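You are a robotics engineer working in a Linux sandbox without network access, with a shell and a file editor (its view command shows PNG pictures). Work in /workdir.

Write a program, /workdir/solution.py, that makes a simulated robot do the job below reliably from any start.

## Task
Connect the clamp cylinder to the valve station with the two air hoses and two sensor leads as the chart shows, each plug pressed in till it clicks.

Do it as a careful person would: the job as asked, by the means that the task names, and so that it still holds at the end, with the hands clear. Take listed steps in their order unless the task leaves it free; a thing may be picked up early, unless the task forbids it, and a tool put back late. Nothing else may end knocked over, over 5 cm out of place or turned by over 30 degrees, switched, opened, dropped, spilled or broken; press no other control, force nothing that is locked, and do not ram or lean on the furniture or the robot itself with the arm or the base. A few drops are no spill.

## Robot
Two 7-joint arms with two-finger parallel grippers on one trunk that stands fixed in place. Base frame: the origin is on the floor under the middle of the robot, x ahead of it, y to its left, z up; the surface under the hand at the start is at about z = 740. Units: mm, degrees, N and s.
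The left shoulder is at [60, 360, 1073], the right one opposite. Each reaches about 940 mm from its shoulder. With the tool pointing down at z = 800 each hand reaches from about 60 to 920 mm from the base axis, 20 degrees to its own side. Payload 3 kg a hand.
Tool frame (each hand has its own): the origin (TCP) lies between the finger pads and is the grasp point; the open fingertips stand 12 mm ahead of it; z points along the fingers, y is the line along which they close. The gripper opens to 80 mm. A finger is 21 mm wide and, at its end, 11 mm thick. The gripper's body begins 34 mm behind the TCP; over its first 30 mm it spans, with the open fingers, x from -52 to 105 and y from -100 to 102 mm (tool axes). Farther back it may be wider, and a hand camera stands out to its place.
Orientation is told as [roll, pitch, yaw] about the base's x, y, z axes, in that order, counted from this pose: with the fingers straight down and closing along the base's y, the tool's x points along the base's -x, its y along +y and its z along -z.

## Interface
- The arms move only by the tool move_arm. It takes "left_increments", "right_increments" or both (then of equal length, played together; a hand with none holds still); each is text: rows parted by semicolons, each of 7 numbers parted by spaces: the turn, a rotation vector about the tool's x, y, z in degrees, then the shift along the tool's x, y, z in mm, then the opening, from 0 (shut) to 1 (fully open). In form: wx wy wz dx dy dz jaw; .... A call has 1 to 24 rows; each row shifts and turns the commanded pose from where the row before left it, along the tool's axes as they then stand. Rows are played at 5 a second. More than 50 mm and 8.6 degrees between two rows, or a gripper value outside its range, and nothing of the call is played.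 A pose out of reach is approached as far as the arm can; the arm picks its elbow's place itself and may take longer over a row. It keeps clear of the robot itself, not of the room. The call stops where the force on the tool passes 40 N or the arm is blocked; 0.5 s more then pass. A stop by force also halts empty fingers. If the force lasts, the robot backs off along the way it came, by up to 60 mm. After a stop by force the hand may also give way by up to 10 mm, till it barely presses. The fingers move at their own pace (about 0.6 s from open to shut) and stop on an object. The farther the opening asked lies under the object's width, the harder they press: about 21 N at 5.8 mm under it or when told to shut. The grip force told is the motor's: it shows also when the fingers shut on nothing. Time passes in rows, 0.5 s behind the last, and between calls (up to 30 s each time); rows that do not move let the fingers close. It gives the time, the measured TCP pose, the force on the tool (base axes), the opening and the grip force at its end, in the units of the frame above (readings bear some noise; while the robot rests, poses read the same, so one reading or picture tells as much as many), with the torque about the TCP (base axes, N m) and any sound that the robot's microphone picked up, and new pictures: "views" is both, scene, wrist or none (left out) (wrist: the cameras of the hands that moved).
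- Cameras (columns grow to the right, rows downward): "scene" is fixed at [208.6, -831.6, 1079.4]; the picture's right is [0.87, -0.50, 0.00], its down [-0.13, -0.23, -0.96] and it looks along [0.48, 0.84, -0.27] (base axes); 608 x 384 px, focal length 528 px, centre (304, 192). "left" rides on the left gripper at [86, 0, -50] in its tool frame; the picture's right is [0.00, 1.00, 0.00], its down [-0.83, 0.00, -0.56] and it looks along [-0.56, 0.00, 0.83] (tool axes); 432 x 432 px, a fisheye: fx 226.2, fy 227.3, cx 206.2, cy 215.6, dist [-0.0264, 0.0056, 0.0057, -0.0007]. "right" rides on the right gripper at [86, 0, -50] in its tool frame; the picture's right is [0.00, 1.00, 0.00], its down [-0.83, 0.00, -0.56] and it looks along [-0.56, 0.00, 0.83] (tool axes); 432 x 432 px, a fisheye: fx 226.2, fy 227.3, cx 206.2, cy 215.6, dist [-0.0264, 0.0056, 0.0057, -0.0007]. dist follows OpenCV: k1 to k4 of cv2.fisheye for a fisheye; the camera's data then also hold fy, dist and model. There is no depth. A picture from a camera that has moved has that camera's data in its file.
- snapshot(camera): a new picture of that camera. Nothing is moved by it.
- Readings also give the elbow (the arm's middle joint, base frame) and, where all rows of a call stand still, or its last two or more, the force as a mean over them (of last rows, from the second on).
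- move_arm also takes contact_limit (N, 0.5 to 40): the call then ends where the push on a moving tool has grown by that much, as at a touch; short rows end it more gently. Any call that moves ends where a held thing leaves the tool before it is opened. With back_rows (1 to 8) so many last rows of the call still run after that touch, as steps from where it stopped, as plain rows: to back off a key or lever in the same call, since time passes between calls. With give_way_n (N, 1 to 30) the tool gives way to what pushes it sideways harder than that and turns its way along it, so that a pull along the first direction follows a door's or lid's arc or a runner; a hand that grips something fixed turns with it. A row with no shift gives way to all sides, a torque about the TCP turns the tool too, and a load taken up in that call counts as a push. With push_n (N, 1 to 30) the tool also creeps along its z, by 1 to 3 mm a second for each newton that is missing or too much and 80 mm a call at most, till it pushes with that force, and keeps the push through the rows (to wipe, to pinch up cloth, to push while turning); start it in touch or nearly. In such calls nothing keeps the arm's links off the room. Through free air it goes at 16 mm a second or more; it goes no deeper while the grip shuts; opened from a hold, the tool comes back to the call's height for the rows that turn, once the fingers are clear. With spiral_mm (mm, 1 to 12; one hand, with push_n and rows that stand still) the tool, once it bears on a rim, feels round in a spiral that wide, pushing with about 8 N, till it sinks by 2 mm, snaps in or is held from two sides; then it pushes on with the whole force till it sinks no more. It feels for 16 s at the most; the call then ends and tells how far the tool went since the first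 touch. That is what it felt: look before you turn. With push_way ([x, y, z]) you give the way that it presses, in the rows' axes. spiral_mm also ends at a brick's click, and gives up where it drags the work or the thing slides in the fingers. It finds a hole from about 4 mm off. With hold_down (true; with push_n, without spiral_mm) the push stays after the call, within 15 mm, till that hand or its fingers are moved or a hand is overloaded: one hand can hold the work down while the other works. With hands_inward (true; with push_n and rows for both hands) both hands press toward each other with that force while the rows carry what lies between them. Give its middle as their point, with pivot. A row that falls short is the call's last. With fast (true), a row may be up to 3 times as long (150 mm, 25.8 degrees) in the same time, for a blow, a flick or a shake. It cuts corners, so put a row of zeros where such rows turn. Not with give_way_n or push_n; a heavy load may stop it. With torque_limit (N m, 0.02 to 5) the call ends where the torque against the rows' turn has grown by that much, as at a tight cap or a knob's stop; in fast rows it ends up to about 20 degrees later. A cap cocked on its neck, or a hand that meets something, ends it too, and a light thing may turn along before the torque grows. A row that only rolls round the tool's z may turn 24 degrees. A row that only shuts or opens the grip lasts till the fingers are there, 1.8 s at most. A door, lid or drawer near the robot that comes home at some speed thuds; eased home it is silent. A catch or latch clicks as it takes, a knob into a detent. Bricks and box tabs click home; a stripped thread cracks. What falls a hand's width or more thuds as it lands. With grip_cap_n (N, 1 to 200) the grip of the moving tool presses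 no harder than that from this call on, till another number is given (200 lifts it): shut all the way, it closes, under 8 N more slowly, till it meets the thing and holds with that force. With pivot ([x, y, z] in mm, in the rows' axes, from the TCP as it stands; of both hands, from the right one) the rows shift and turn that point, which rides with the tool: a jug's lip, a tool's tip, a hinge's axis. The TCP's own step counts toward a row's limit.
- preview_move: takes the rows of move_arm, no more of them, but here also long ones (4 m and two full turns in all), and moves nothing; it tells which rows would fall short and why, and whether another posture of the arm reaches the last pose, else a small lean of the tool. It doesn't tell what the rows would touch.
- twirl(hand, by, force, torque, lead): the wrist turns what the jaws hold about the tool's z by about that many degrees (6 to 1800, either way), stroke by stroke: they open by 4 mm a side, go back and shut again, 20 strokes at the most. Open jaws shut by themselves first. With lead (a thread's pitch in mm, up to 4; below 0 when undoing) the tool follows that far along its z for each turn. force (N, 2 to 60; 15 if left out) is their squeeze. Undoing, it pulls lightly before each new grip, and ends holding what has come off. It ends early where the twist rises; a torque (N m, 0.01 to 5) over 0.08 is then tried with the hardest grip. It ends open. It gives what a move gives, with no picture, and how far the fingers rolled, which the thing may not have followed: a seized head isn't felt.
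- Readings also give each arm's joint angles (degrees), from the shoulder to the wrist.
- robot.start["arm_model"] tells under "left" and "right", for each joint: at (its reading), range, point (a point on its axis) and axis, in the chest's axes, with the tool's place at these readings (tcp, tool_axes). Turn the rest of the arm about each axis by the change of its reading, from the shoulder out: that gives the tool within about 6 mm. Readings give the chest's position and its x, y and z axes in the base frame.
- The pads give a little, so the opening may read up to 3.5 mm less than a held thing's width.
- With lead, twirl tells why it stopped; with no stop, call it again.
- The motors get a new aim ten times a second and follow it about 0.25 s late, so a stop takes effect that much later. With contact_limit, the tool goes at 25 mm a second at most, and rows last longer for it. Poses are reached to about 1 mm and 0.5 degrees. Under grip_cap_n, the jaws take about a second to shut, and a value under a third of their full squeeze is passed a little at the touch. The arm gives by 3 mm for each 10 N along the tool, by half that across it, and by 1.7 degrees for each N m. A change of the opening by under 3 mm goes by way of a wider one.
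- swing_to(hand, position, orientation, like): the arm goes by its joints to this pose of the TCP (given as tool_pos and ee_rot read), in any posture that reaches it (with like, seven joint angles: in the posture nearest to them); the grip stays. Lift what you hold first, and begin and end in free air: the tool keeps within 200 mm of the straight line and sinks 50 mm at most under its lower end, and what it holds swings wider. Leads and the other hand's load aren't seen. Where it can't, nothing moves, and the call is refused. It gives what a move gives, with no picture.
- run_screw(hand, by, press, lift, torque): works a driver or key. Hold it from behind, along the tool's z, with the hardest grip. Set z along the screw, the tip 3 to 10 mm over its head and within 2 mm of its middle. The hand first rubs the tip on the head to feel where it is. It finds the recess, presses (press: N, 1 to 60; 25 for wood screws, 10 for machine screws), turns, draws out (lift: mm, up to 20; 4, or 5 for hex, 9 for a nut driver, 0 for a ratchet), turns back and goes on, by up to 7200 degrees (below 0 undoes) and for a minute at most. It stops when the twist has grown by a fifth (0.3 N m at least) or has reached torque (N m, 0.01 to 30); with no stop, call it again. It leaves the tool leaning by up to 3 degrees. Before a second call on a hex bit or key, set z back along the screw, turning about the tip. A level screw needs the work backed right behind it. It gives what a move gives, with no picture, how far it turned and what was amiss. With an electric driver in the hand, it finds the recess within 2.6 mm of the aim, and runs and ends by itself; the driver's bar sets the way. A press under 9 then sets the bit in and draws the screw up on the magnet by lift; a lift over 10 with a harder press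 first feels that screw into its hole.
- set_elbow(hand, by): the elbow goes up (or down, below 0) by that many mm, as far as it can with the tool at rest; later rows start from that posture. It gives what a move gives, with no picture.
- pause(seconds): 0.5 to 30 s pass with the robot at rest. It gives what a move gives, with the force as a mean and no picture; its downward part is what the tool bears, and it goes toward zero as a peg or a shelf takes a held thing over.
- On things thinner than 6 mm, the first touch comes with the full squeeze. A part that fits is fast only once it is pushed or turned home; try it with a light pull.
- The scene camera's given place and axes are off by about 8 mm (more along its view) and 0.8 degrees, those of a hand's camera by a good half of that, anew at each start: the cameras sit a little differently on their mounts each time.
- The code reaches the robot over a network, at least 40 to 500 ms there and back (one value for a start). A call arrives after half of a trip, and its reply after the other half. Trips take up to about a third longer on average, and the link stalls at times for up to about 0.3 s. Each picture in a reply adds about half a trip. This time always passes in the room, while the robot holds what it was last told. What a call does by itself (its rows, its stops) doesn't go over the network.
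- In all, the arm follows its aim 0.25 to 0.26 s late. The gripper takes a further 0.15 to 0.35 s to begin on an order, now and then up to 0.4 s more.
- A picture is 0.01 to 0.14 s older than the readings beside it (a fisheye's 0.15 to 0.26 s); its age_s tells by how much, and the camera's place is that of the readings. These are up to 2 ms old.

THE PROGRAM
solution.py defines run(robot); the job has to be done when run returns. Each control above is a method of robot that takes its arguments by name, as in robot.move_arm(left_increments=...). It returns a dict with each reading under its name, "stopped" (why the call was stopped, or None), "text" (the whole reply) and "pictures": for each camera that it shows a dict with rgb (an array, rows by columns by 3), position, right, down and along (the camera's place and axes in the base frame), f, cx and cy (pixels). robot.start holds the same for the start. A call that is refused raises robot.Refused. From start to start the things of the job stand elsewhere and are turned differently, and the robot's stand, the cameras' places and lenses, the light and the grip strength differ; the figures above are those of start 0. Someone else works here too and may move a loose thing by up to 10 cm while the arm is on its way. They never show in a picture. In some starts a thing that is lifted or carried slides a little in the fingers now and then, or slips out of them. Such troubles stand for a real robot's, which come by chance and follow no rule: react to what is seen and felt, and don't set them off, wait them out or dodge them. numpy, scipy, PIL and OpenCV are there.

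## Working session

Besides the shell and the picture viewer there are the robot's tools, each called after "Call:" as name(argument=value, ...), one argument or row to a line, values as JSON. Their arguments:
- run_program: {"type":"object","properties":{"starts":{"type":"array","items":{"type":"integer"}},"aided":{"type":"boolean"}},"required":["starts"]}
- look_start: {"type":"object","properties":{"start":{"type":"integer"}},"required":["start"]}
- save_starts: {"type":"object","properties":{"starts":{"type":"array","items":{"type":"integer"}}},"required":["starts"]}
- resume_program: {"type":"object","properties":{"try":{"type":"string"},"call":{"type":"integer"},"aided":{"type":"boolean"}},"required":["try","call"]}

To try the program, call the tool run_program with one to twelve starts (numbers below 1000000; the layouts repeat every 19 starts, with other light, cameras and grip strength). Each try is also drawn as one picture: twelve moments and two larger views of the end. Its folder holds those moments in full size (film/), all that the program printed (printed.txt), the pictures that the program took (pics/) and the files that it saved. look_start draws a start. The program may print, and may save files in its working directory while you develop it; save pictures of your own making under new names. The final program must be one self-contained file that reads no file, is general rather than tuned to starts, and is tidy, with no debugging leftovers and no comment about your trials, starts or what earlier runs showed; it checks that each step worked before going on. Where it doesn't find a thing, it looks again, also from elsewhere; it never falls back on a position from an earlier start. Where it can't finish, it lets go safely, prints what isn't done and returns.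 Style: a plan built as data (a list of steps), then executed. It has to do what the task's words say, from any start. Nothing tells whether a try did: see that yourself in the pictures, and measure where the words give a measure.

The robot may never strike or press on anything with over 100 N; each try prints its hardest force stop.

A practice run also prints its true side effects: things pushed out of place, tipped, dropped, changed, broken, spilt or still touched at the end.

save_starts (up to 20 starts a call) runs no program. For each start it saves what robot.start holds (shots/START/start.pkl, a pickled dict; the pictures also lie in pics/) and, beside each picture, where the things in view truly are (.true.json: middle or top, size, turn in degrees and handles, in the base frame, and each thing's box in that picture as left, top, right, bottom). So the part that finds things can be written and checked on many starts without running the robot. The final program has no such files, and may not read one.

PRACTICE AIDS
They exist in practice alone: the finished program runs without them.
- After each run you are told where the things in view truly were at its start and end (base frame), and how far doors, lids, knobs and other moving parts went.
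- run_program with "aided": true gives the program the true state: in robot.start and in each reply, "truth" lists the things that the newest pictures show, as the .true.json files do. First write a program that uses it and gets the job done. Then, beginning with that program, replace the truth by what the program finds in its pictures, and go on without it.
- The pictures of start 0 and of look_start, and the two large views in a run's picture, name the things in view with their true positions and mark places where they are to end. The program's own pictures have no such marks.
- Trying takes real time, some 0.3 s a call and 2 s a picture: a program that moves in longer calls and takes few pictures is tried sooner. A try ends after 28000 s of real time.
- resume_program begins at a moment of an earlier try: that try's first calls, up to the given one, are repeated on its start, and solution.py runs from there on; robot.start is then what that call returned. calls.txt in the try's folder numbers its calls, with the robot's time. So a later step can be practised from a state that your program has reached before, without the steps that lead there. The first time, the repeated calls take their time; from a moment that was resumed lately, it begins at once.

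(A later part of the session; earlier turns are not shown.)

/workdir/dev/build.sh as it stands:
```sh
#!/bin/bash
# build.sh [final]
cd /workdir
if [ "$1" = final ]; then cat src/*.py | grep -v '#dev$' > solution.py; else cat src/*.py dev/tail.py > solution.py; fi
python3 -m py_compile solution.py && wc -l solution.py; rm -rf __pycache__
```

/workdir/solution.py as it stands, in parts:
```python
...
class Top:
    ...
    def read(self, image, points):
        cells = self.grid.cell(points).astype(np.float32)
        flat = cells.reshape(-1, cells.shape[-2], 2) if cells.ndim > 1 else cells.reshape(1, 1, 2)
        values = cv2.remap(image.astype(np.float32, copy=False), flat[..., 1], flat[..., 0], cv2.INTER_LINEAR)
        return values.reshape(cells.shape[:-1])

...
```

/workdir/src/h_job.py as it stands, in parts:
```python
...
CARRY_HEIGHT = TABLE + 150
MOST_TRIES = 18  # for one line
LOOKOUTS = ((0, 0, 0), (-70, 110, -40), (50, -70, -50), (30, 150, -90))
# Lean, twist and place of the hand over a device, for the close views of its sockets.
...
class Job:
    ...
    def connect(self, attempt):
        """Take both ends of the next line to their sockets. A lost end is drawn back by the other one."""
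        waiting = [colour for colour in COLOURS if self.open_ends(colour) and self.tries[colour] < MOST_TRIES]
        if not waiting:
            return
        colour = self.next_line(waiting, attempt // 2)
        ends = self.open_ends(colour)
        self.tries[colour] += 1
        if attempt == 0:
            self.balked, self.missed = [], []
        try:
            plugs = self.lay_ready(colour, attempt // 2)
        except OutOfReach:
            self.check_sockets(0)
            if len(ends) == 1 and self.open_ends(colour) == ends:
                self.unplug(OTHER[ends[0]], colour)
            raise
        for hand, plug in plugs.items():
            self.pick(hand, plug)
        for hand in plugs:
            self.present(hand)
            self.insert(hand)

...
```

```bash
cd /workdir && cp tmp/final_v2.py solution.py && grep -v '^lies\|^stands' runs/030_start117/log.txt | cut -c1-200
```

```text
===== connect line 1 0 664.2
costs {'black': 8}
plugs black [(array([ 511., -149.]), -146, 0.94), (array([529., 180.]), 132, 0.83)]
shift left True 0 0 0 [528.9, 180.3, 747.0] 132 -> [488.9, 190.3, 747.0] 114
close left (array([529.06605799, 179.8172184 , 747.        ]), 134, 0.77)
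grasp left 0.1 13.3
plugs black [(array([ 512., -149.]), -146, 0.94), (array([512., 167.]), 140, 0.76)]
shift left True 0 0 0 [512.3, 167.3, 747.0] 140 -> [482.3, 197.3, 747.0] 115
close left (array([512.91605799, 165.9672184 , 747.        ]), 142, 0.83)
grasp left -0.1 13.2
plugs black [(array([ 524., -145.]), -144, 0.94), (array([497., 176.]), 138, 0.78)]
shift right True 0 0 0 [523.9, -144.7, 747.0] -144 -> [483.9, -164.7, 747.0] -112
close right (array([ 520.41605799, -146.5827816 ,  747.        ]), -142, 0.76)
grasp right 0.8 12.9
plugs black [(array([ 503., -150.]), -148, 0.91), (array([505., 163.]), 138, 0.77)]
shift left True 0 0 0 [504.6, 163.3, 747.0] 138 -> [474.6, 193.3, 747.0] 115
close left (array([503.76605799, 163.2172184 , 747.        ]), 138, 0.76)
grasp left 1.5 12.8
plugs black [(array([ 514., -146.]), -148, 0.95), (array([498., 167.]), 140, 0.78)]
shift left False 0 0 0 [498.3, 167.3, 747.0] 140 -> [498.3, 267.3, 747.0] 107
close left (array([498.76605799, 166.1172184 , 747.        ]), 144, 0.79)
grasp left -0.5 13.2
plugs black [(array([631., -88.]), -123, 0.78), (array([500., 273.]), 138, 0.7)]
shift left True 260 4 339 [631.0, -88.0, 747.0] -123 -> [541.0, -98.0, 747.0] -104
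grasp left -0.0 3.4
plugs black [(array([436., 262.]), 86, 0.84), (array([643., -45.]), -22, 0.8)]
shift right True 50 0 110 [642.6, -45.0, 747.0] -22 -> [582.6, -75.0, 747.0] -54
grasp right 0.2 3.2
TROUBLE 1001.2 the black plugs cannot be laid ready
===== connect line 1 1 1012.0
costs {'black': 8}
plugs black [(array([568., -92.]), -44, 0.78), (array([381., 271.]), 102, 0.78)]
close left (array([379.81605799, 272.6172184 , 747.        ]), 102, 0.84)
grasp left -0.1 12.9
close right (array([569.41605799, -92.3827816 , 747.        ]), -46, 0.96)
grasp right 0.0 13.4
ready left [-5.0, 34.0, 38.0, 114.0, -105.0, 36.0, 114.0]
contact left [0.8, -0.1, 5.5]
push 14 [-1.2, 0.5, -2.3] 1 [-0.1, -0.4, 0.4] 13.0 : it sank and bears again, or is held from two side
ready right [86.0, 51.0, -58.0, 119.0, 123.0, 8.0, -68.0]
contact right [0.8, -1.3, 7.0]
push 14 [0.3, 0.4, -1.7] 1 [-0.3, 0.8, -0.1] 13.4 ): it sank and bears again, or is held from two sid
===== check the sockets 0 1141.9
===== take the hands away 0 1153.3
```

View /workdir/runs/030_start117/film.png

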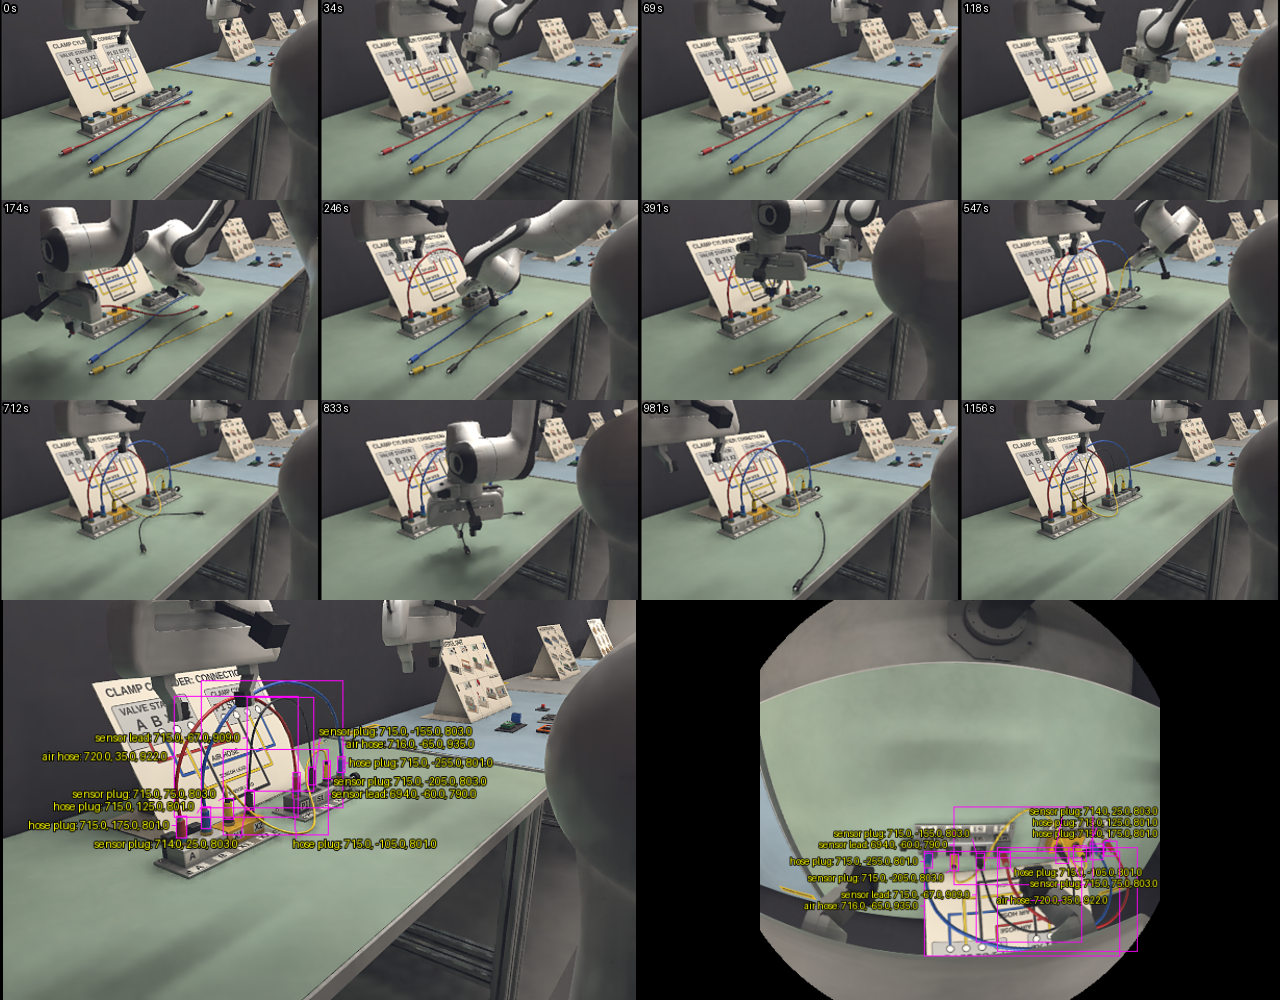

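```bash
cd /workdir && for f in runs/02[02568-9]_start*/printed.txt; do n=$(grep -c '^connect' $f); if [ $n -gt 8 ]; then echo "== $f"; sed 's/^connect line [0-9]: //' $f | cut -c1-70 | uniq -c | head -30; fi; done | head -60
```

```text
== runs/020_start59/printed.txt
      1 the plug has slipped from the left hand
      1 a black plug is not to be seen
      1 the right hand did not get hold
      3 a black plug is not to be seen
      1 stopped in row 13 (left hand): the force on the tool changed by as muc
      5 there is no way to shift the black plug
      1 the left hand did not get hold
      5 there is no way to shift the black plug
      3 the black plug is no longer where it was
      1 stopped in row 17 (right hand): the held thing left the tool
      1 the black plug does not click into S1
      1 stopped in row 5 (right hand): the held thing left the tool
      1 the black plug does not click into S1
      1 the right hand fell short of its goal
      1 All eight plugs have clicked in.
== runs/026_start91/printed.txt
      1 stopped in row 10 (left hand): the force on the tool changed by as muc
      1 stopped in row 11 (left hand): the force on the tool changed by as muc
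      2 the red plug is no longer where it was
      1 the right hand did not get hold
      3 the red plug does not click into A
      2 the red plugs cannot be laid ready
      4 the red plug does not click into A
      1 the red plugs cannot be laid ready
      6 the red plug does not click into A
      1 the red plug is no longer where it was
      2 the red plug does not click into A
      1 Not done: red plug into A, red plug into P1
== runs/029_start117/printed.txt
     22 the black plugs cannot be laid ready
      6 the black plug is no longer where it was
      2 the black plugs cannot be laid ready
      1 Not done: black plug into X2, black plug into S1
```

```bash
cd /workdir && python3 - <<'E'
p='src/h_job.py'; s=open(p).read()
s=s.replace(" and self.tries[colour] < MOST_TRIES]","]").replace("MOST_TRIES = 18  # for one line\n","")
open(p,'w').write(s)
E
dev/build.sh final && cp solution.py tmp/final_v3.py && diff tmp/final_v2.py solution.py; awk 'length>120' solution.py | wc -l; grep -n 'log(\|dump(\|spy(\|open(' solution.py; python3 -m pyflakes solution.py 2>&1 | head
```

```text
1402 solution.py
526c526
<         self.table = self.outline(bare)
---
>         self.ratio, self.table = ratio, self.outline(bare)
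626,627c626,627
<     def hidden(self, colour, path, other):
<         """For how many millimetres a line does not show where it meets an `other` path."""
---
>     def hidden(self, path, other):
>         """For how many millimetres the middle of a line shows the colour of an `other` one that it meets."""
631,633c631,634
<         across = np.array([np.cross(UP, unit(way)) for way in np.gradient(path, axis=0)])
<         sections = path[:, None] + across[:, None] * np.arange(-6.0, 6.1, 0.5)[:, None]
<         breadth = self.read(self.layers[colour], sections).mean(1)
---
>         shown, foreign = (np.stack([self.read(channel, points) for channel in cv2.split(self.ratio)], -1)
>                           for points in (path, other))
>         own = np.median(shown, axis=0)
>         contrast = np.median(foreign, axis=0) - own
635c636
<         return float(ramp(breadth[meets] / (np.median(breadth) + 0.01), 0.6, 0.3).sum())
---
>         return float(ramp((shown[meets] - own) @ contrast / (contrast @ contrast + 0.01), 0.4, 0.7).sum())
1040c1041
<             costs[a] += 10 * (top.hidden(a, paths[a], paths[b]) > max(3.0, top.hidden(b, paths[b], paths[a])))
---
>             costs[a] += 10 * (top.hidden(paths[a], paths[b]) > max(1.5, top.hidden(paths[b], paths[a])))
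1067,1068c1068,1072
<         """Shift a line's loose plugs till each can be picked up by its hand; returns them."""
<         for _ in range(7):
---
>         """Shift a line's loose plugs till each can be picked up by its hand; returns them.
> 
>         A line that several shifts have not put right is taken to be caught in another one, and is drawn out.
>         """
>         for shifts in range(7):
1075c1079
<             self.shift(max(awkward, key=lambda hand: plugs[hand].centre[0]), plugs, top)
---
>             self.shift(max(awkward, key=lambda hand: plugs[hand].centre[0]), plugs, top, caught=shifts == 4)
1118c1122
<     def plan_shift(self, owner, plugs, top):
---
>     def plan_shift(self, owner, plugs, top, caught):
1120c1124
<         for hand in sorted(plugs, key=lambda hand: hand != owner):
---
>         for hand in sorted(plugs, key=lambda hand: hand != owner, reverse=caught):
1132c1136
<     def shift(self, owner, plugs, top):
---
>     def shift(self, owner, plugs, top, caught):
1135c1139
<         plug, hold, goal = self.plan_shift(owner, plugs, top)
---
>         plug, hold, goal = self.plan_shift(owner, plugs, top, caught)
0
356:        miss = np.linalg.norm(np.diff(np.log(ratio), axis=-1) - (0.39, 0.27), axis=-1)
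python3.13: No module named pyflakes
```

Call:
run_program(
  starts=[117,125,126,127,128,129,130,131,132,133,134,136],
)

```text
start 117: the program ran to its end; ended at 726 s after 314 calls; force stops 0; side effects: none; picture: runs/031_start117/film.png
truly, at the start (base frame, mm): air hose middle [655.0, 41.0, 745.0]; hose plug middle [670.0, 302.0, 747.0], turned -4.0 degrees; hose plug middle [608.0, -216.0, 747.0], turned 169.0 degrees; air hose middle [627.0, -24.0, 743.0]; hose plug middle [579.0, 284.0, 747.0], turned -4.0 degrees; hose plug middle [662.0, -333.0, 747.0], turned -1.0 degrees; sensor lead middle [475.0, 58.0, 743.0]; sensor plug middle [532.0, 312.0, 747.0], turned -23.0 degrees; sensor plug middle [419.0, -196.0, 747.0], turned -23.0 degrees; sensor lead middle [504.0, 49.0, 745.0]; sensor plug middle [470.0, 256.0, 747.0], turned 8.0 degrees; sensor plug middle [500.0, -158.0, 747.0], turned 171.0 degrees
truly, at the end (base frame, mm): air hose middle [734.0, 36.0, 921.0]; hose plug middle [715.0, 175.0, 801.0], turned 24.0 degrees; hose plug middle [715.0, -105.0, 801.0], turned 162.0 degrees; air hose middle [719.0, -65.0, 935.0]; hose plug middle [715.0, 125.0, 801.0], turned 0.0 degrees; hose plug middle [715.0, -255.0, 801.0], turned -179.0 degrees; sensor lead middle [741.0, -54.0, 870.0]; sensor plug middle [715.0, 75.0, 803.0], turned 0.0 degrees; sensor plug middle [715.0, -205.0, 803.0], turned -179.0 degrees; sensor lead middle [730.0, -54.0, 903.0]; sensor plug middle [714.0, 25.0, 804.0], turned 67.0 degrees; sensor plug middle [715.0, -155.0, 803.0], turned 118.0 degrees
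All eight plugs have clicked in.

start 125: the program ran to its end; ended at 735 s after 339 calls; force stops 0; side effects: none; picture: runs/031_start125/film.png
truly, at the start (base frame, mm): air hose middle [698.0, -173.0, 744.0]; hose plug middle [684.0, 88.0, 747.0], turned -175.0 degrees; hose plug middle [710.0, -434.0, 747.0], turned 5.0 degrees; air hose middle [551.0, -75.0, 744.0]; hose plug middle [582.0, 235.0, 747.0], turned 0.0 degrees; hose plug middle [517.0, -385.0, 747.0], turned 180.0 degrees; sensor lead middle [551.0, -81.0, 744.0]; sensor plug middle [502.0, 174.0, 747.0], turned 13.0 degrees; sensor plug middle [601.0, -337.0, 747.0], turned 13.0 degrees; sensor lead middle [534.0, -31.0, 743.0]; sensor plug middle [569.0, 175.0, 747.0], turned -3.0 degrees; sensor plug middle [505.0, -236.0, 747.0], turned -171.0 degrees
truly, at the end (base frame, mm): air hose middle [777.0, -65.0, 923.0]; hose plug middle [765.0, 75.0, 801.0], turned -24.0 degrees; hose plug middle [765.0, -205.0, 801.0], turned -161.0 degrees; air hose middle [768.0, -166.0, 935.0]; hose plug middle [765.0, 25.0, 801.0], turned 1.0 degrees; hose plug middle [765.0, -355.0, 801.0], turned -180.0 degrees; sensor lead middle [780.0, -158.0, 921.0]; sensor plug middle [765.0, -25.0, 803.0], turned 22.0 degrees; sensor plug middle [766.0, -305.0, 803.0], turned 157.0 degrees; sensor lead middle [774.0, -162.0, 908.0]; sensor plug middle [766.0, -75.0, 803.0], turned -22.0 degrees; sensor plug middle [765.0, -255.0, 803.0], turned -112.0 degrees
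connect line 4: stopped in row 4 (left hand): the held thing left the tool
All eight plugs have clicked in.

start 126: the program ran to its end; ended at 651 s after 313 calls; force stops 0; side effects: none; picture: runs/031_start126/film.png
truly, at the start (base frame, mm): air hose middle [686.0, -15.0, 743.0]; hose plug middle [696.0, 247.0, 747.0], turned -8.0 degrees; hose plug middle [671.0, -276.0, 747.0], turned -13.0 degrees; air hose middle [701.0, 106.0, 748.0]; hose plug middle [755.0, 413.0, 747.0], turned 175.0 degrees; hose plug middle [656.0, -202.0, 748.0], turned -7.0 degrees; sensor lead middle [516.0, 67.0, 743.0]; sensor plug middle [537.0, 327.0, 747.0], turned -16.0 degrees; sensor plug middle [495.0, -193.0, 747.0], turned -16.0 degrees; sensor lead middle [546.0, -18.0, 743.0]; sensor plug middle [556.0, 192.0, 747.0], turned -6.0 degrees; sensor plug middle [536.0, -229.0, 747.0], turned -5.0 degrees
truly, at the end (base frame, mm): air hose middle [781.0, 85.0, 922.0]; hose plug middle [765.0, 225.0, 802.0], turned 2.0 degrees; hose plug middle [765.0, -55.0, 801.0], turned -177.0 degrees; air hose middle [786.0, -14.0, 933.0]; hose plug middle [765.0, 175.0, 801.0], turned 6.0 degrees; hose plug middle [765.0, -205.0, 801.0], turned -180.0 degrees; sensor lead middle [779.0, -6.0, 848.0]; sensor plug middle [765.0, 125.0, 803.0], turned 0.0 degrees; sensor plug middle [766.0, -155.0, 803.0], turned -179.0 degrees; sensor lead middle [779.0, -5.0, 905.0]; sensor plug middle [765.0, 75.0, 803.0], turned -3.0 degrees; sensor plug middle [764.0, -105.0, 804.0], turned -174.0 degrees
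All eight plugs have clicked in.

start 127: the program ran to its end; ended at 696 s after 299 calls; force stops 0; side effects: none; picture: runs/031_start127/film.png
truly, at the start (base frame, mm): air hose middle [634.0, 66.0, 745.0]; hose plug middle [647.0, 328.0, 747.0], turned -37.0 degrees; hose plug middle [611.0, -195.0, 747.0], turned -4.0 degrees; air hose middle [505.0, 8.0, 744.0]; hose plug middle [506.0, 319.0, 747.0], turned -15.0 degrees; hose plug middle [492.0, -304.0, 747.0], turned -110.0 degrees; sensor lead middle [640.0, -131.0, 743.0]; sensor plug middle [611.0, 127.0, 747.0], turned -2.0 degrees; sensor plug middle [660.0, -391.0, 747.0], turned -10.0 degrees; sensor lead middle [472.0, 7.0, 743.0]; sensor plug middle [543.0, 202.0, 747.0], turned 148.0 degrees; sensor plug middle [429.0, -198.0, 747.0], turned -13.0 degrees; connection chart middle [894.0, 32.0, 873.0], turned -81.0 degrees
truly, at the end (base frame, mm): air hose middle [732.0, 35.0, 921.0]; hose plug middle [715.0, 175.0, 801.0], turned 0.0 degrees; hose plug middle [715.0, -105.0, 801.0], turned 180.0 degrees; air hose middle [718.0, -65.0, 935.0]; hose plug middle [715.0, 125.0, 801.0], turned -2.0 degrees; hose plug middle [715.0, -255.0, 801.0], turned 180.0 degrees; sensor lead middle [740.0, -52.0, 875.0]; sensor plug middle [715.0, 75.0, 803.0], turned -22.0 degrees; sensor plug middle [715.0, -205.0, 803.0], turned -156.0 degrees; sensor lead middle [728.0, -54.0, 905.0]; sensor plug middle [714.0, 25.0, 803.0], turned -22.0 degrees; sensor plug middle [715.0, -155.0, 803.0], turned -161.0 degrees
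All eight plugs have clicked in.

start 128: the program ran to its end; ended at 553 s after 262 calls; force stops 0; side effects: none; picture: runs/031_start128/film.png
truly, at the start (base frame, mm): air hose middle [581.0, 11.0, 743.0]; hose plug middle [582.0, 273.0, 747.0], turned -15.0 degrees; hose plug middle [580.0, -251.0, 747.0], turned -18.0 degrees; air hose middle [503.0, -18.0, 744.0]; hose plug middle [529.0, 293.0, 747.0], turned -23.0 degrees; hose plug middle [479.0, -328.0, 747.0], turned 3.0 degrees; sensor lead middle [477.0, 11.0, 743.0]; sensor plug middle [459.0, 271.0, 747.0], turned -9.0 degrees; sensor plug middle [506.0, -247.0, 747.0], turned -3.0 degrees; sensor lead middle [421.0, -92.0, 743.0]; sensor plug middle [404.0, 117.0, 747.0], turned 2.0 degrees; sensor plug middle [439.0, -302.0, 747.0], turned 2.0 degrees; connection chart middle [886.0, -36.0, 873.0], turned -86.0 degrees
truly, at the end (base frame, mm): air hose middle [672.0, -15.0, 922.0]; hose plug middle [665.0, 125.0, 801.0], turned 46.0 degrees; hose plug middle [665.0, -155.0, 801.0], turned 135.0 degrees; air hose middle [666.0, -115.0, 935.0]; hose plug middle [665.0, 75.0, 801.0], turned 0.0 degrees; hose plug middle [665.0, -305.0, 801.0], turned -180.0 degrees; sensor lead middle [658.0, -127.0, 834.0]; sensor plug middle [665.0, 25.0, 803.0], turned 0.0 degrees; sensor plug middle [665.0, -255.0, 803.0], turned 180.0 degrees; sensor lead middle [671.0, -115.0, 908.0]; sensor plug middle [665.0, -25.0, 803.0], turned 1.0 degrees; sensor plug middle [665.0, -205.0, 803.0], turned -178.0 degrees
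All eight plugs have clicked in.

start 129: the program ran to its end; ended at 570 s after 261 calls; force stops 0; side effects: none; picture: runs/031_start129/film.png
truly, at the start (base frame, mm): air hose middle [598.0, 24.0, 746.0]; hose plug middle [542.0, 278.0, 747.0], turned 6.0 degrees; hose plug middle [671.0, -227.0, 747.0], turned -166.0 degrees; air hose middle [615.0, -63.0, 743.0]; hose plug middle [613.0, 249.0, 747.0], turned -12.0 degrees; hose plug middle [616.0, -375.0, 747.0], turned -13.0 degrees; sensor lead middle [587.0, -119.0, 743.0]; sensor plug middle [577.0, 141.0, 747.0], turned 1.0 degrees; sensor plug middle [573.0, -378.0, 747.0], turned 176.0 degrees; sensor lead middle [503.0, 0.0, 743.0]; sensor plug middle [490.0, 210.0, 747.0], turned 1.0 degrees; sensor plug middle [515.0, -210.0, 747.0], turned 1.0 degrees
truly, at the end (base frame, mm): air hose middle [782.0, -14.0, 921.0]; hose plug middle [765.0, 125.0, 801.0], turned 22.0 degrees; hose plug middle [765.0, -155.0, 801.0], turned 158.0 degrees; air hose middle [769.0, -115.0, 935.0]; hose plug middle [765.0, 75.0, 801.0], turned -1.0 degrees; hose plug middle [765.0, -305.0, 801.0], turned -179.0 degrees; sensor lead middle [781.0, -105.0, 861.0]; sensor plug middle [765.0, 25.0, 803.0], turned 45.0 degrees; sensor plug middle [765.0, -255.0, 803.0], turned 141.0 degrees; sensor lead middle [779.0, -102.0, 904.0]; sensor plug middle [764.0, -25.0, 803.0], turned -2.0 degrees; sensor plug middle [765.0, -205.0, 803.0], turned -180.0 degrees
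All eight plugs have clicked in.

start 130: the program ran to its end; ended at 578 s after 281 calls; force stops 0; side effects: none; picture: runs/031_start130/film.png
truly, at the start (base frame, mm): air hose middle [538.0, 84.0, 745.0]; hose plug middle [556.0, 345.0, 747.0], turned -3.0 degrees; hose plug middle [485.0, -171.0, 748.0], turned 166.0 degrees; air hose middle [631.0, -69.0, 743.0]; hose plug middle [625.0, 243.0, 747.0], turned -7.0 degrees; hose plug middle [636.0, -381.0, 747.0], turned -9.0 degrees; sensor lead middle [511.0, -8.0, 743.0]; sensor plug middle [477.0, 250.0, 747.0], turned -14.0 degrees; sensor plug middle [554.0, -263.0, 747.0], turned -1.0 degrees; sensor lead middle [446.0, -3.0, 743.0]; sensor plug middle [433.0, 208.0, 747.0], turned 1.0 degrees; sensor plug middle [458.0, -213.0, 747.0], turned 1.0 degrees
truly, at the end (base frame, mm): air hose middle [734.0, 35.0, 921.0]; hose plug middle [715.0, 175.0, 801.0], turned 22.0 degrees; hose plug middle [715.0, -105.0, 801.0], turned 159.0 degrees; air hose middle [718.0, -66.0, 935.0]; hose plug middle [715.0, 125.0, 801.0], turned 0.0 degrees; hose plug middle [715.0, -255.0, 801.0], turned -178.0 degrees; sensor lead middle [740.0, -54.0, 869.0]; sensor plug middle [715.0, 75.0, 803.0], turned 0.0 degrees; sensor plug middle [715.0, -205.0, 803.0], turned -177.0 degrees; sensor lead middle [731.0, -54.0, 904.0]; sensor plug middle [715.0, 25.0, 803.0], turned 1.0 degrees; sensor plug middle [715.0, -155.0, 803.0], turned -179.0 degrees
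All eight plugs have clicked in.

start 131: the program ran to its end; ended at 694 s after 296 calls; force stops 0; side effects: none; picture: runs/031_start131/film.png
truly, at the start (base frame, mm): air hose middle [645.0, 64.0, 745.0]; hose plug middle [570.0, 312.0, 747.0], turned -62.0 degrees; hose plug middle [673.0, -195.0, 747.0], turned -170.0 degrees; air hose middle [657.0, -72.0, 745.0]; hose plug middle [708.0, 228.0, 747.0], turned 155.0 degrees; hose plug middle [688.0, -379.0, 747.0], turned 9.0 degrees; sensor lead middle [603.0, 47.0, 743.0]; sensor plug middle [610.0, 305.0, 747.0], turned -154.0 degrees; sensor plug middle [595.0, -213.0, 747.0], turned -18.0 degrees; sensor lead middle [518.0, 68.0, 743.0]; sensor plug middle [486.0, 276.0, 747.0], turned 6.0 degrees; sensor plug middle [550.0, -140.0, 747.0], turned 6.0 degrees; connection chart middle [938.0, -96.0, 873.0], turned -97.0 degrees
truly, at the end (base frame, mm): air hose middle [778.0, 35.0, 922.0]; hose plug middle [765.0, 175.0, 801.0], turned -4.0 degrees; hose plug middle [765.0, -105.0, 801.0], turned -178.0 degrees; air hose middle [782.0, -65.0, 934.0]; hose plug middle [765.0, 125.0, 801.0], turned 2.0 degrees; hose plug middle [765.0, -255.0, 801.0], turned -178.0 degrees; sensor lead middle [778.0, -55.0, 853.0]; sensor plug middle [765.0, 75.0, 803.0], turned 23.0 degrees; sensor plug middle [765.0, -205.0, 803.0], turned 161.0 degrees; sensor lead middle [777.0, -54.0, 905.0]; sensor plug middle [765.0, 25.0, 803.0], turned 0.0 degrees; sensor plug middle [765.0, -155.0, 803.0], turned 178.0 degrees; connection chart middle [938.0, -96.0, 873.0], turned -97.0 degrees
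All eight plugs have clicked in.

start 132: the program ran to its end; ended at 698 s after 318 calls; force stops 0; side effects: none; picture: runs/031_start132/film.png
truly, at the start (base frame, mm): air hose middle [594.0, -79.0, 745.0]; hose plug middle [536.0, 173.0, 747.0], turned 20.0 degrees; hose plug middle [609.0, -340.0, 747.0], turned -178.0 degrees; air hose middle [584.0, -28.0, 743.0]; hose plug middle [604.0, 282.0, 747.0], turned -170.0 degrees; hose plug middle [563.0, -338.0, 747.0], turned -11.0 degrees; sensor lead middle [455.0, 6.0, 743.0]; sensor plug middle [503.0, 262.0, 747.0], turned -22.0 degrees; sensor plug middle [407.0, -250.0, 747.0], turned -22.0 degrees; sensor lead middle [395.0, -3.0, 743.0]; sensor plug middle [430.0, 204.0, 747.0], turned -12.0 degrees; sensor plug middle [359.0, -211.0, 747.0], turned -12.0 degrees; connection chart middle [869.0, -97.0, 873.0], turned -82.0 degrees
truly, at the end (base frame, mm): air hose middle [678.0, 35.0, 922.0]; hose plug middle [665.0, 175.0, 801.0], turned 13.0 degrees; hose plug middle [665.0, -105.0, 801.0], turned 178.0 degrees; air hose middle [671.0, -65.0, 936.0]; hose plug middle [665.0, 125.0, 801.0], turned 2.0 degrees; hose plug middle [665.0, -255.0, 801.0], turned 179.0 degrees; sensor lead middle [658.0, -78.0, 837.0]; sensor plug middle [665.0, 75.0, 803.0], turned -1.0 degrees; sensor plug middle [664.0, -205.0, 803.0], turned 178.0 degrees; sensor lead middle [675.0, -64.0, 907.0]; sensor plug middle [665.0, 25.0, 803.0], turned 0.0 degrees; sensor plug middle [665.0, -155.0, 803.0], turned -180.0 degrees; connection chart middle [869.0, -97.0, 873.0], turned -82.0 degrees
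All eight plugs have clicked in.

start 133: the program ran to its end; ended at 644 s after 296 calls; force stops 0; side effects: none; picture: runs/031_start133/film.png
truly, at the start (base frame, mm): air hose middle [644.0, -157.0, 743.0]; hose plug middle [687.0, 101.0, 747.0], turned -26.0 degrees; hose plug middle [601.0, -416.0, 747.0], turned -168.0 degrees; air hose middle [707.0, -113.0, 743.0]; hose plug middle [717.0, 199.0, 747.0], turned -10.0 degrees; hose plug middle [697.0, -424.0, 747.0], turned -12.0 degrees; sensor lead middle [544.0, -46.0, 743.0]; sensor plug middle [498.0, 203.0, 747.0], turned 175.0 degrees; sensor plug middle [608.0, -296.0, 747.0], turned 4.0 degrees; sensor lead middle [562.0, -75.0, 744.0]; sensor plug middle [564.0, 135.0, 747.0], turned -179.0 degrees; sensor plug middle [551.0, -285.0, 747.0], turned -4.0 degrees
truly, at the end (base frame, mm): air hose middle [775.0, -66.0, 923.0]; hose plug middle [765.0, 75.0, 801.0], turned 2.0 degrees; hose plug middle [765.0, -205.0, 801.0], turned -175.0 degrees; air hose middle [768.0, -165.0, 935.0]; hose plug middle [765.0, 25.0, 801.0], turned 0.0 degrees; hose plug middle [765.0, -355.0, 801.0], turned -178.0 degrees; sensor lead middle [758.0, -182.0, 834.0]; sensor plug middle [764.0, -25.0, 803.0], turned -17.0 degrees; sensor plug middle [765.0, -305.0, 804.0], turned -156.0 degrees; sensor lead middle [771.0, -164.0, 908.0]; sensor plug middle [765.0, -75.0, 803.0], turned -45.0 degrees; sensor plug middle [765.0, -255.0, 803.0], turned -136.0 degrees
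All eight plugs have clicked in.

start 134: the program ran to its end; ended at 675 s after 278 calls; force stops 0; side effects: none; picture: runs/031_start134/film.png
truly, at the start (base frame, mm): air hose middle [661.0, 90.0, 743.0]; hose plug middle [629.0, 350.0, 747.0], turned 3.0 degrees; hose plug middle [692.0, -170.0, 747.0], turned 8.0 degrees; air hose middle [607.0, -50.0, 745.0]; hose plug middle [667.0, 256.0, 748.0], turned -106.0 degrees; hose plug middle [561.0, -358.0, 747.0], turned -10.0 degrees; sensor lead middle [523.0, 45.0, 743.0]; sensor plug middle [559.0, 303.0, 747.0], turned -20.0 degrees; sensor plug middle [486.0, -213.0, 747.0], turned -19.0 degrees; sensor lead middle [488.0, 33.0, 743.0]; sensor plug middle [524.0, 241.0, 747.0], turned -13.0 degrees; sensor plug middle [451.0, -174.0, 747.0], turned -13.0 degrees
truly, at the end (base frame, mm): air hose middle [767.0, 35.0, 923.0]; hose plug middle [765.0, 175.0, 801.0], turned -1.0 degrees; hose plug middle [765.0, -105.0, 801.0], turned -179.0 degrees; air hose middle [770.0, -66.0, 935.0]; hose plug middle [765.0, 125.0, 801.0], turned 0.0 degrees; hose plug middle [765.0, -255.0, 801.0], turned -179.0 degrees; sensor lead middle [774.0, -57.0, 847.0]; sensor plug middle [765.0, 75.0, 803.0], turned -1.0 degrees; sensor plug middle [765.0, -205.0, 803.0], turned 179.0 degrees; sensor lead middle [770.0, -56.0, 905.0]; sensor plug middle [765.0, 25.0, 803.0], turned 0.0 degrees; sensor plug middle [765.0, -155.0, 803.0], turned 180.0 degrees
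All eight plugs have clicked in.

start 136: the program ran to its end; ended at 658 s after 314 calls; force stops 0; side effects: none; picture: runs/031_start136/film.png
truly, at the start (base frame, mm): air hose middle [655.0, 41.0, 745.0]; hose plug middle [670.0, 302.0, 747.0], turned -4.0 degrees; hose plug middle [608.0, -216.0, 747.0], turned 169.0 degrees; air hose middle [627.0, -24.0, 743.0]; hose plug middle [579.0, 284.0, 747.0], turned -4.0 degrees; hose plug middle [662.0, -333.0, 747.0], turned -1.0 degrees; sensor lead middle [475.0, 58.0, 743.0]; sensor plug middle [532.0, 312.0, 747.0], turned -23.0 degrees; sensor plug middle [419.0, -196.0, 747.0], turned -23.0 degrees; sensor lead middle [504.0, 49.0, 745.0]; sensor plug middle [470.0, 256.0, 747.0], turned 8.0 degrees; sensor plug middle [500.0, -158.0, 747.0], turned 171.0 degrees; connection chart middle [899.0, -58.0, 873.0], turned -86.0 degrees
truly, at the end (base frame, mm): air hose middle [734.0, 34.0, 921.0]; hose plug middle [715.0, 175.0, 801.0], turned 24.0 degrees; hose plug middle [715.0, -105.0, 801.0], turned 156.0 degrees; air hose middle [720.0, -65.0, 935.0]; hose plug middle [715.0, 125.0, 801.0], turned 0.0 degrees; hose plug middle [715.0, -255.0, 801.0], turned 178.0 degrees; sensor lead middle [743.0, -54.0, 876.0]; sensor plug middle [715.0, 75.0, 803.0], turned -1.0 degrees; sensor plug middle [714.0, -206.0, 803.0], turned -180.0 degrees; sensor lead middle [728.0, -54.0, 903.0]; sensor plug middle [715.0, 25.0, 803.0], turned 67.0 degrees; sensor plug middle [714.0, -155.0, 803.0], turned 115.0 degrees
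All eight plugs have clicked in.
```

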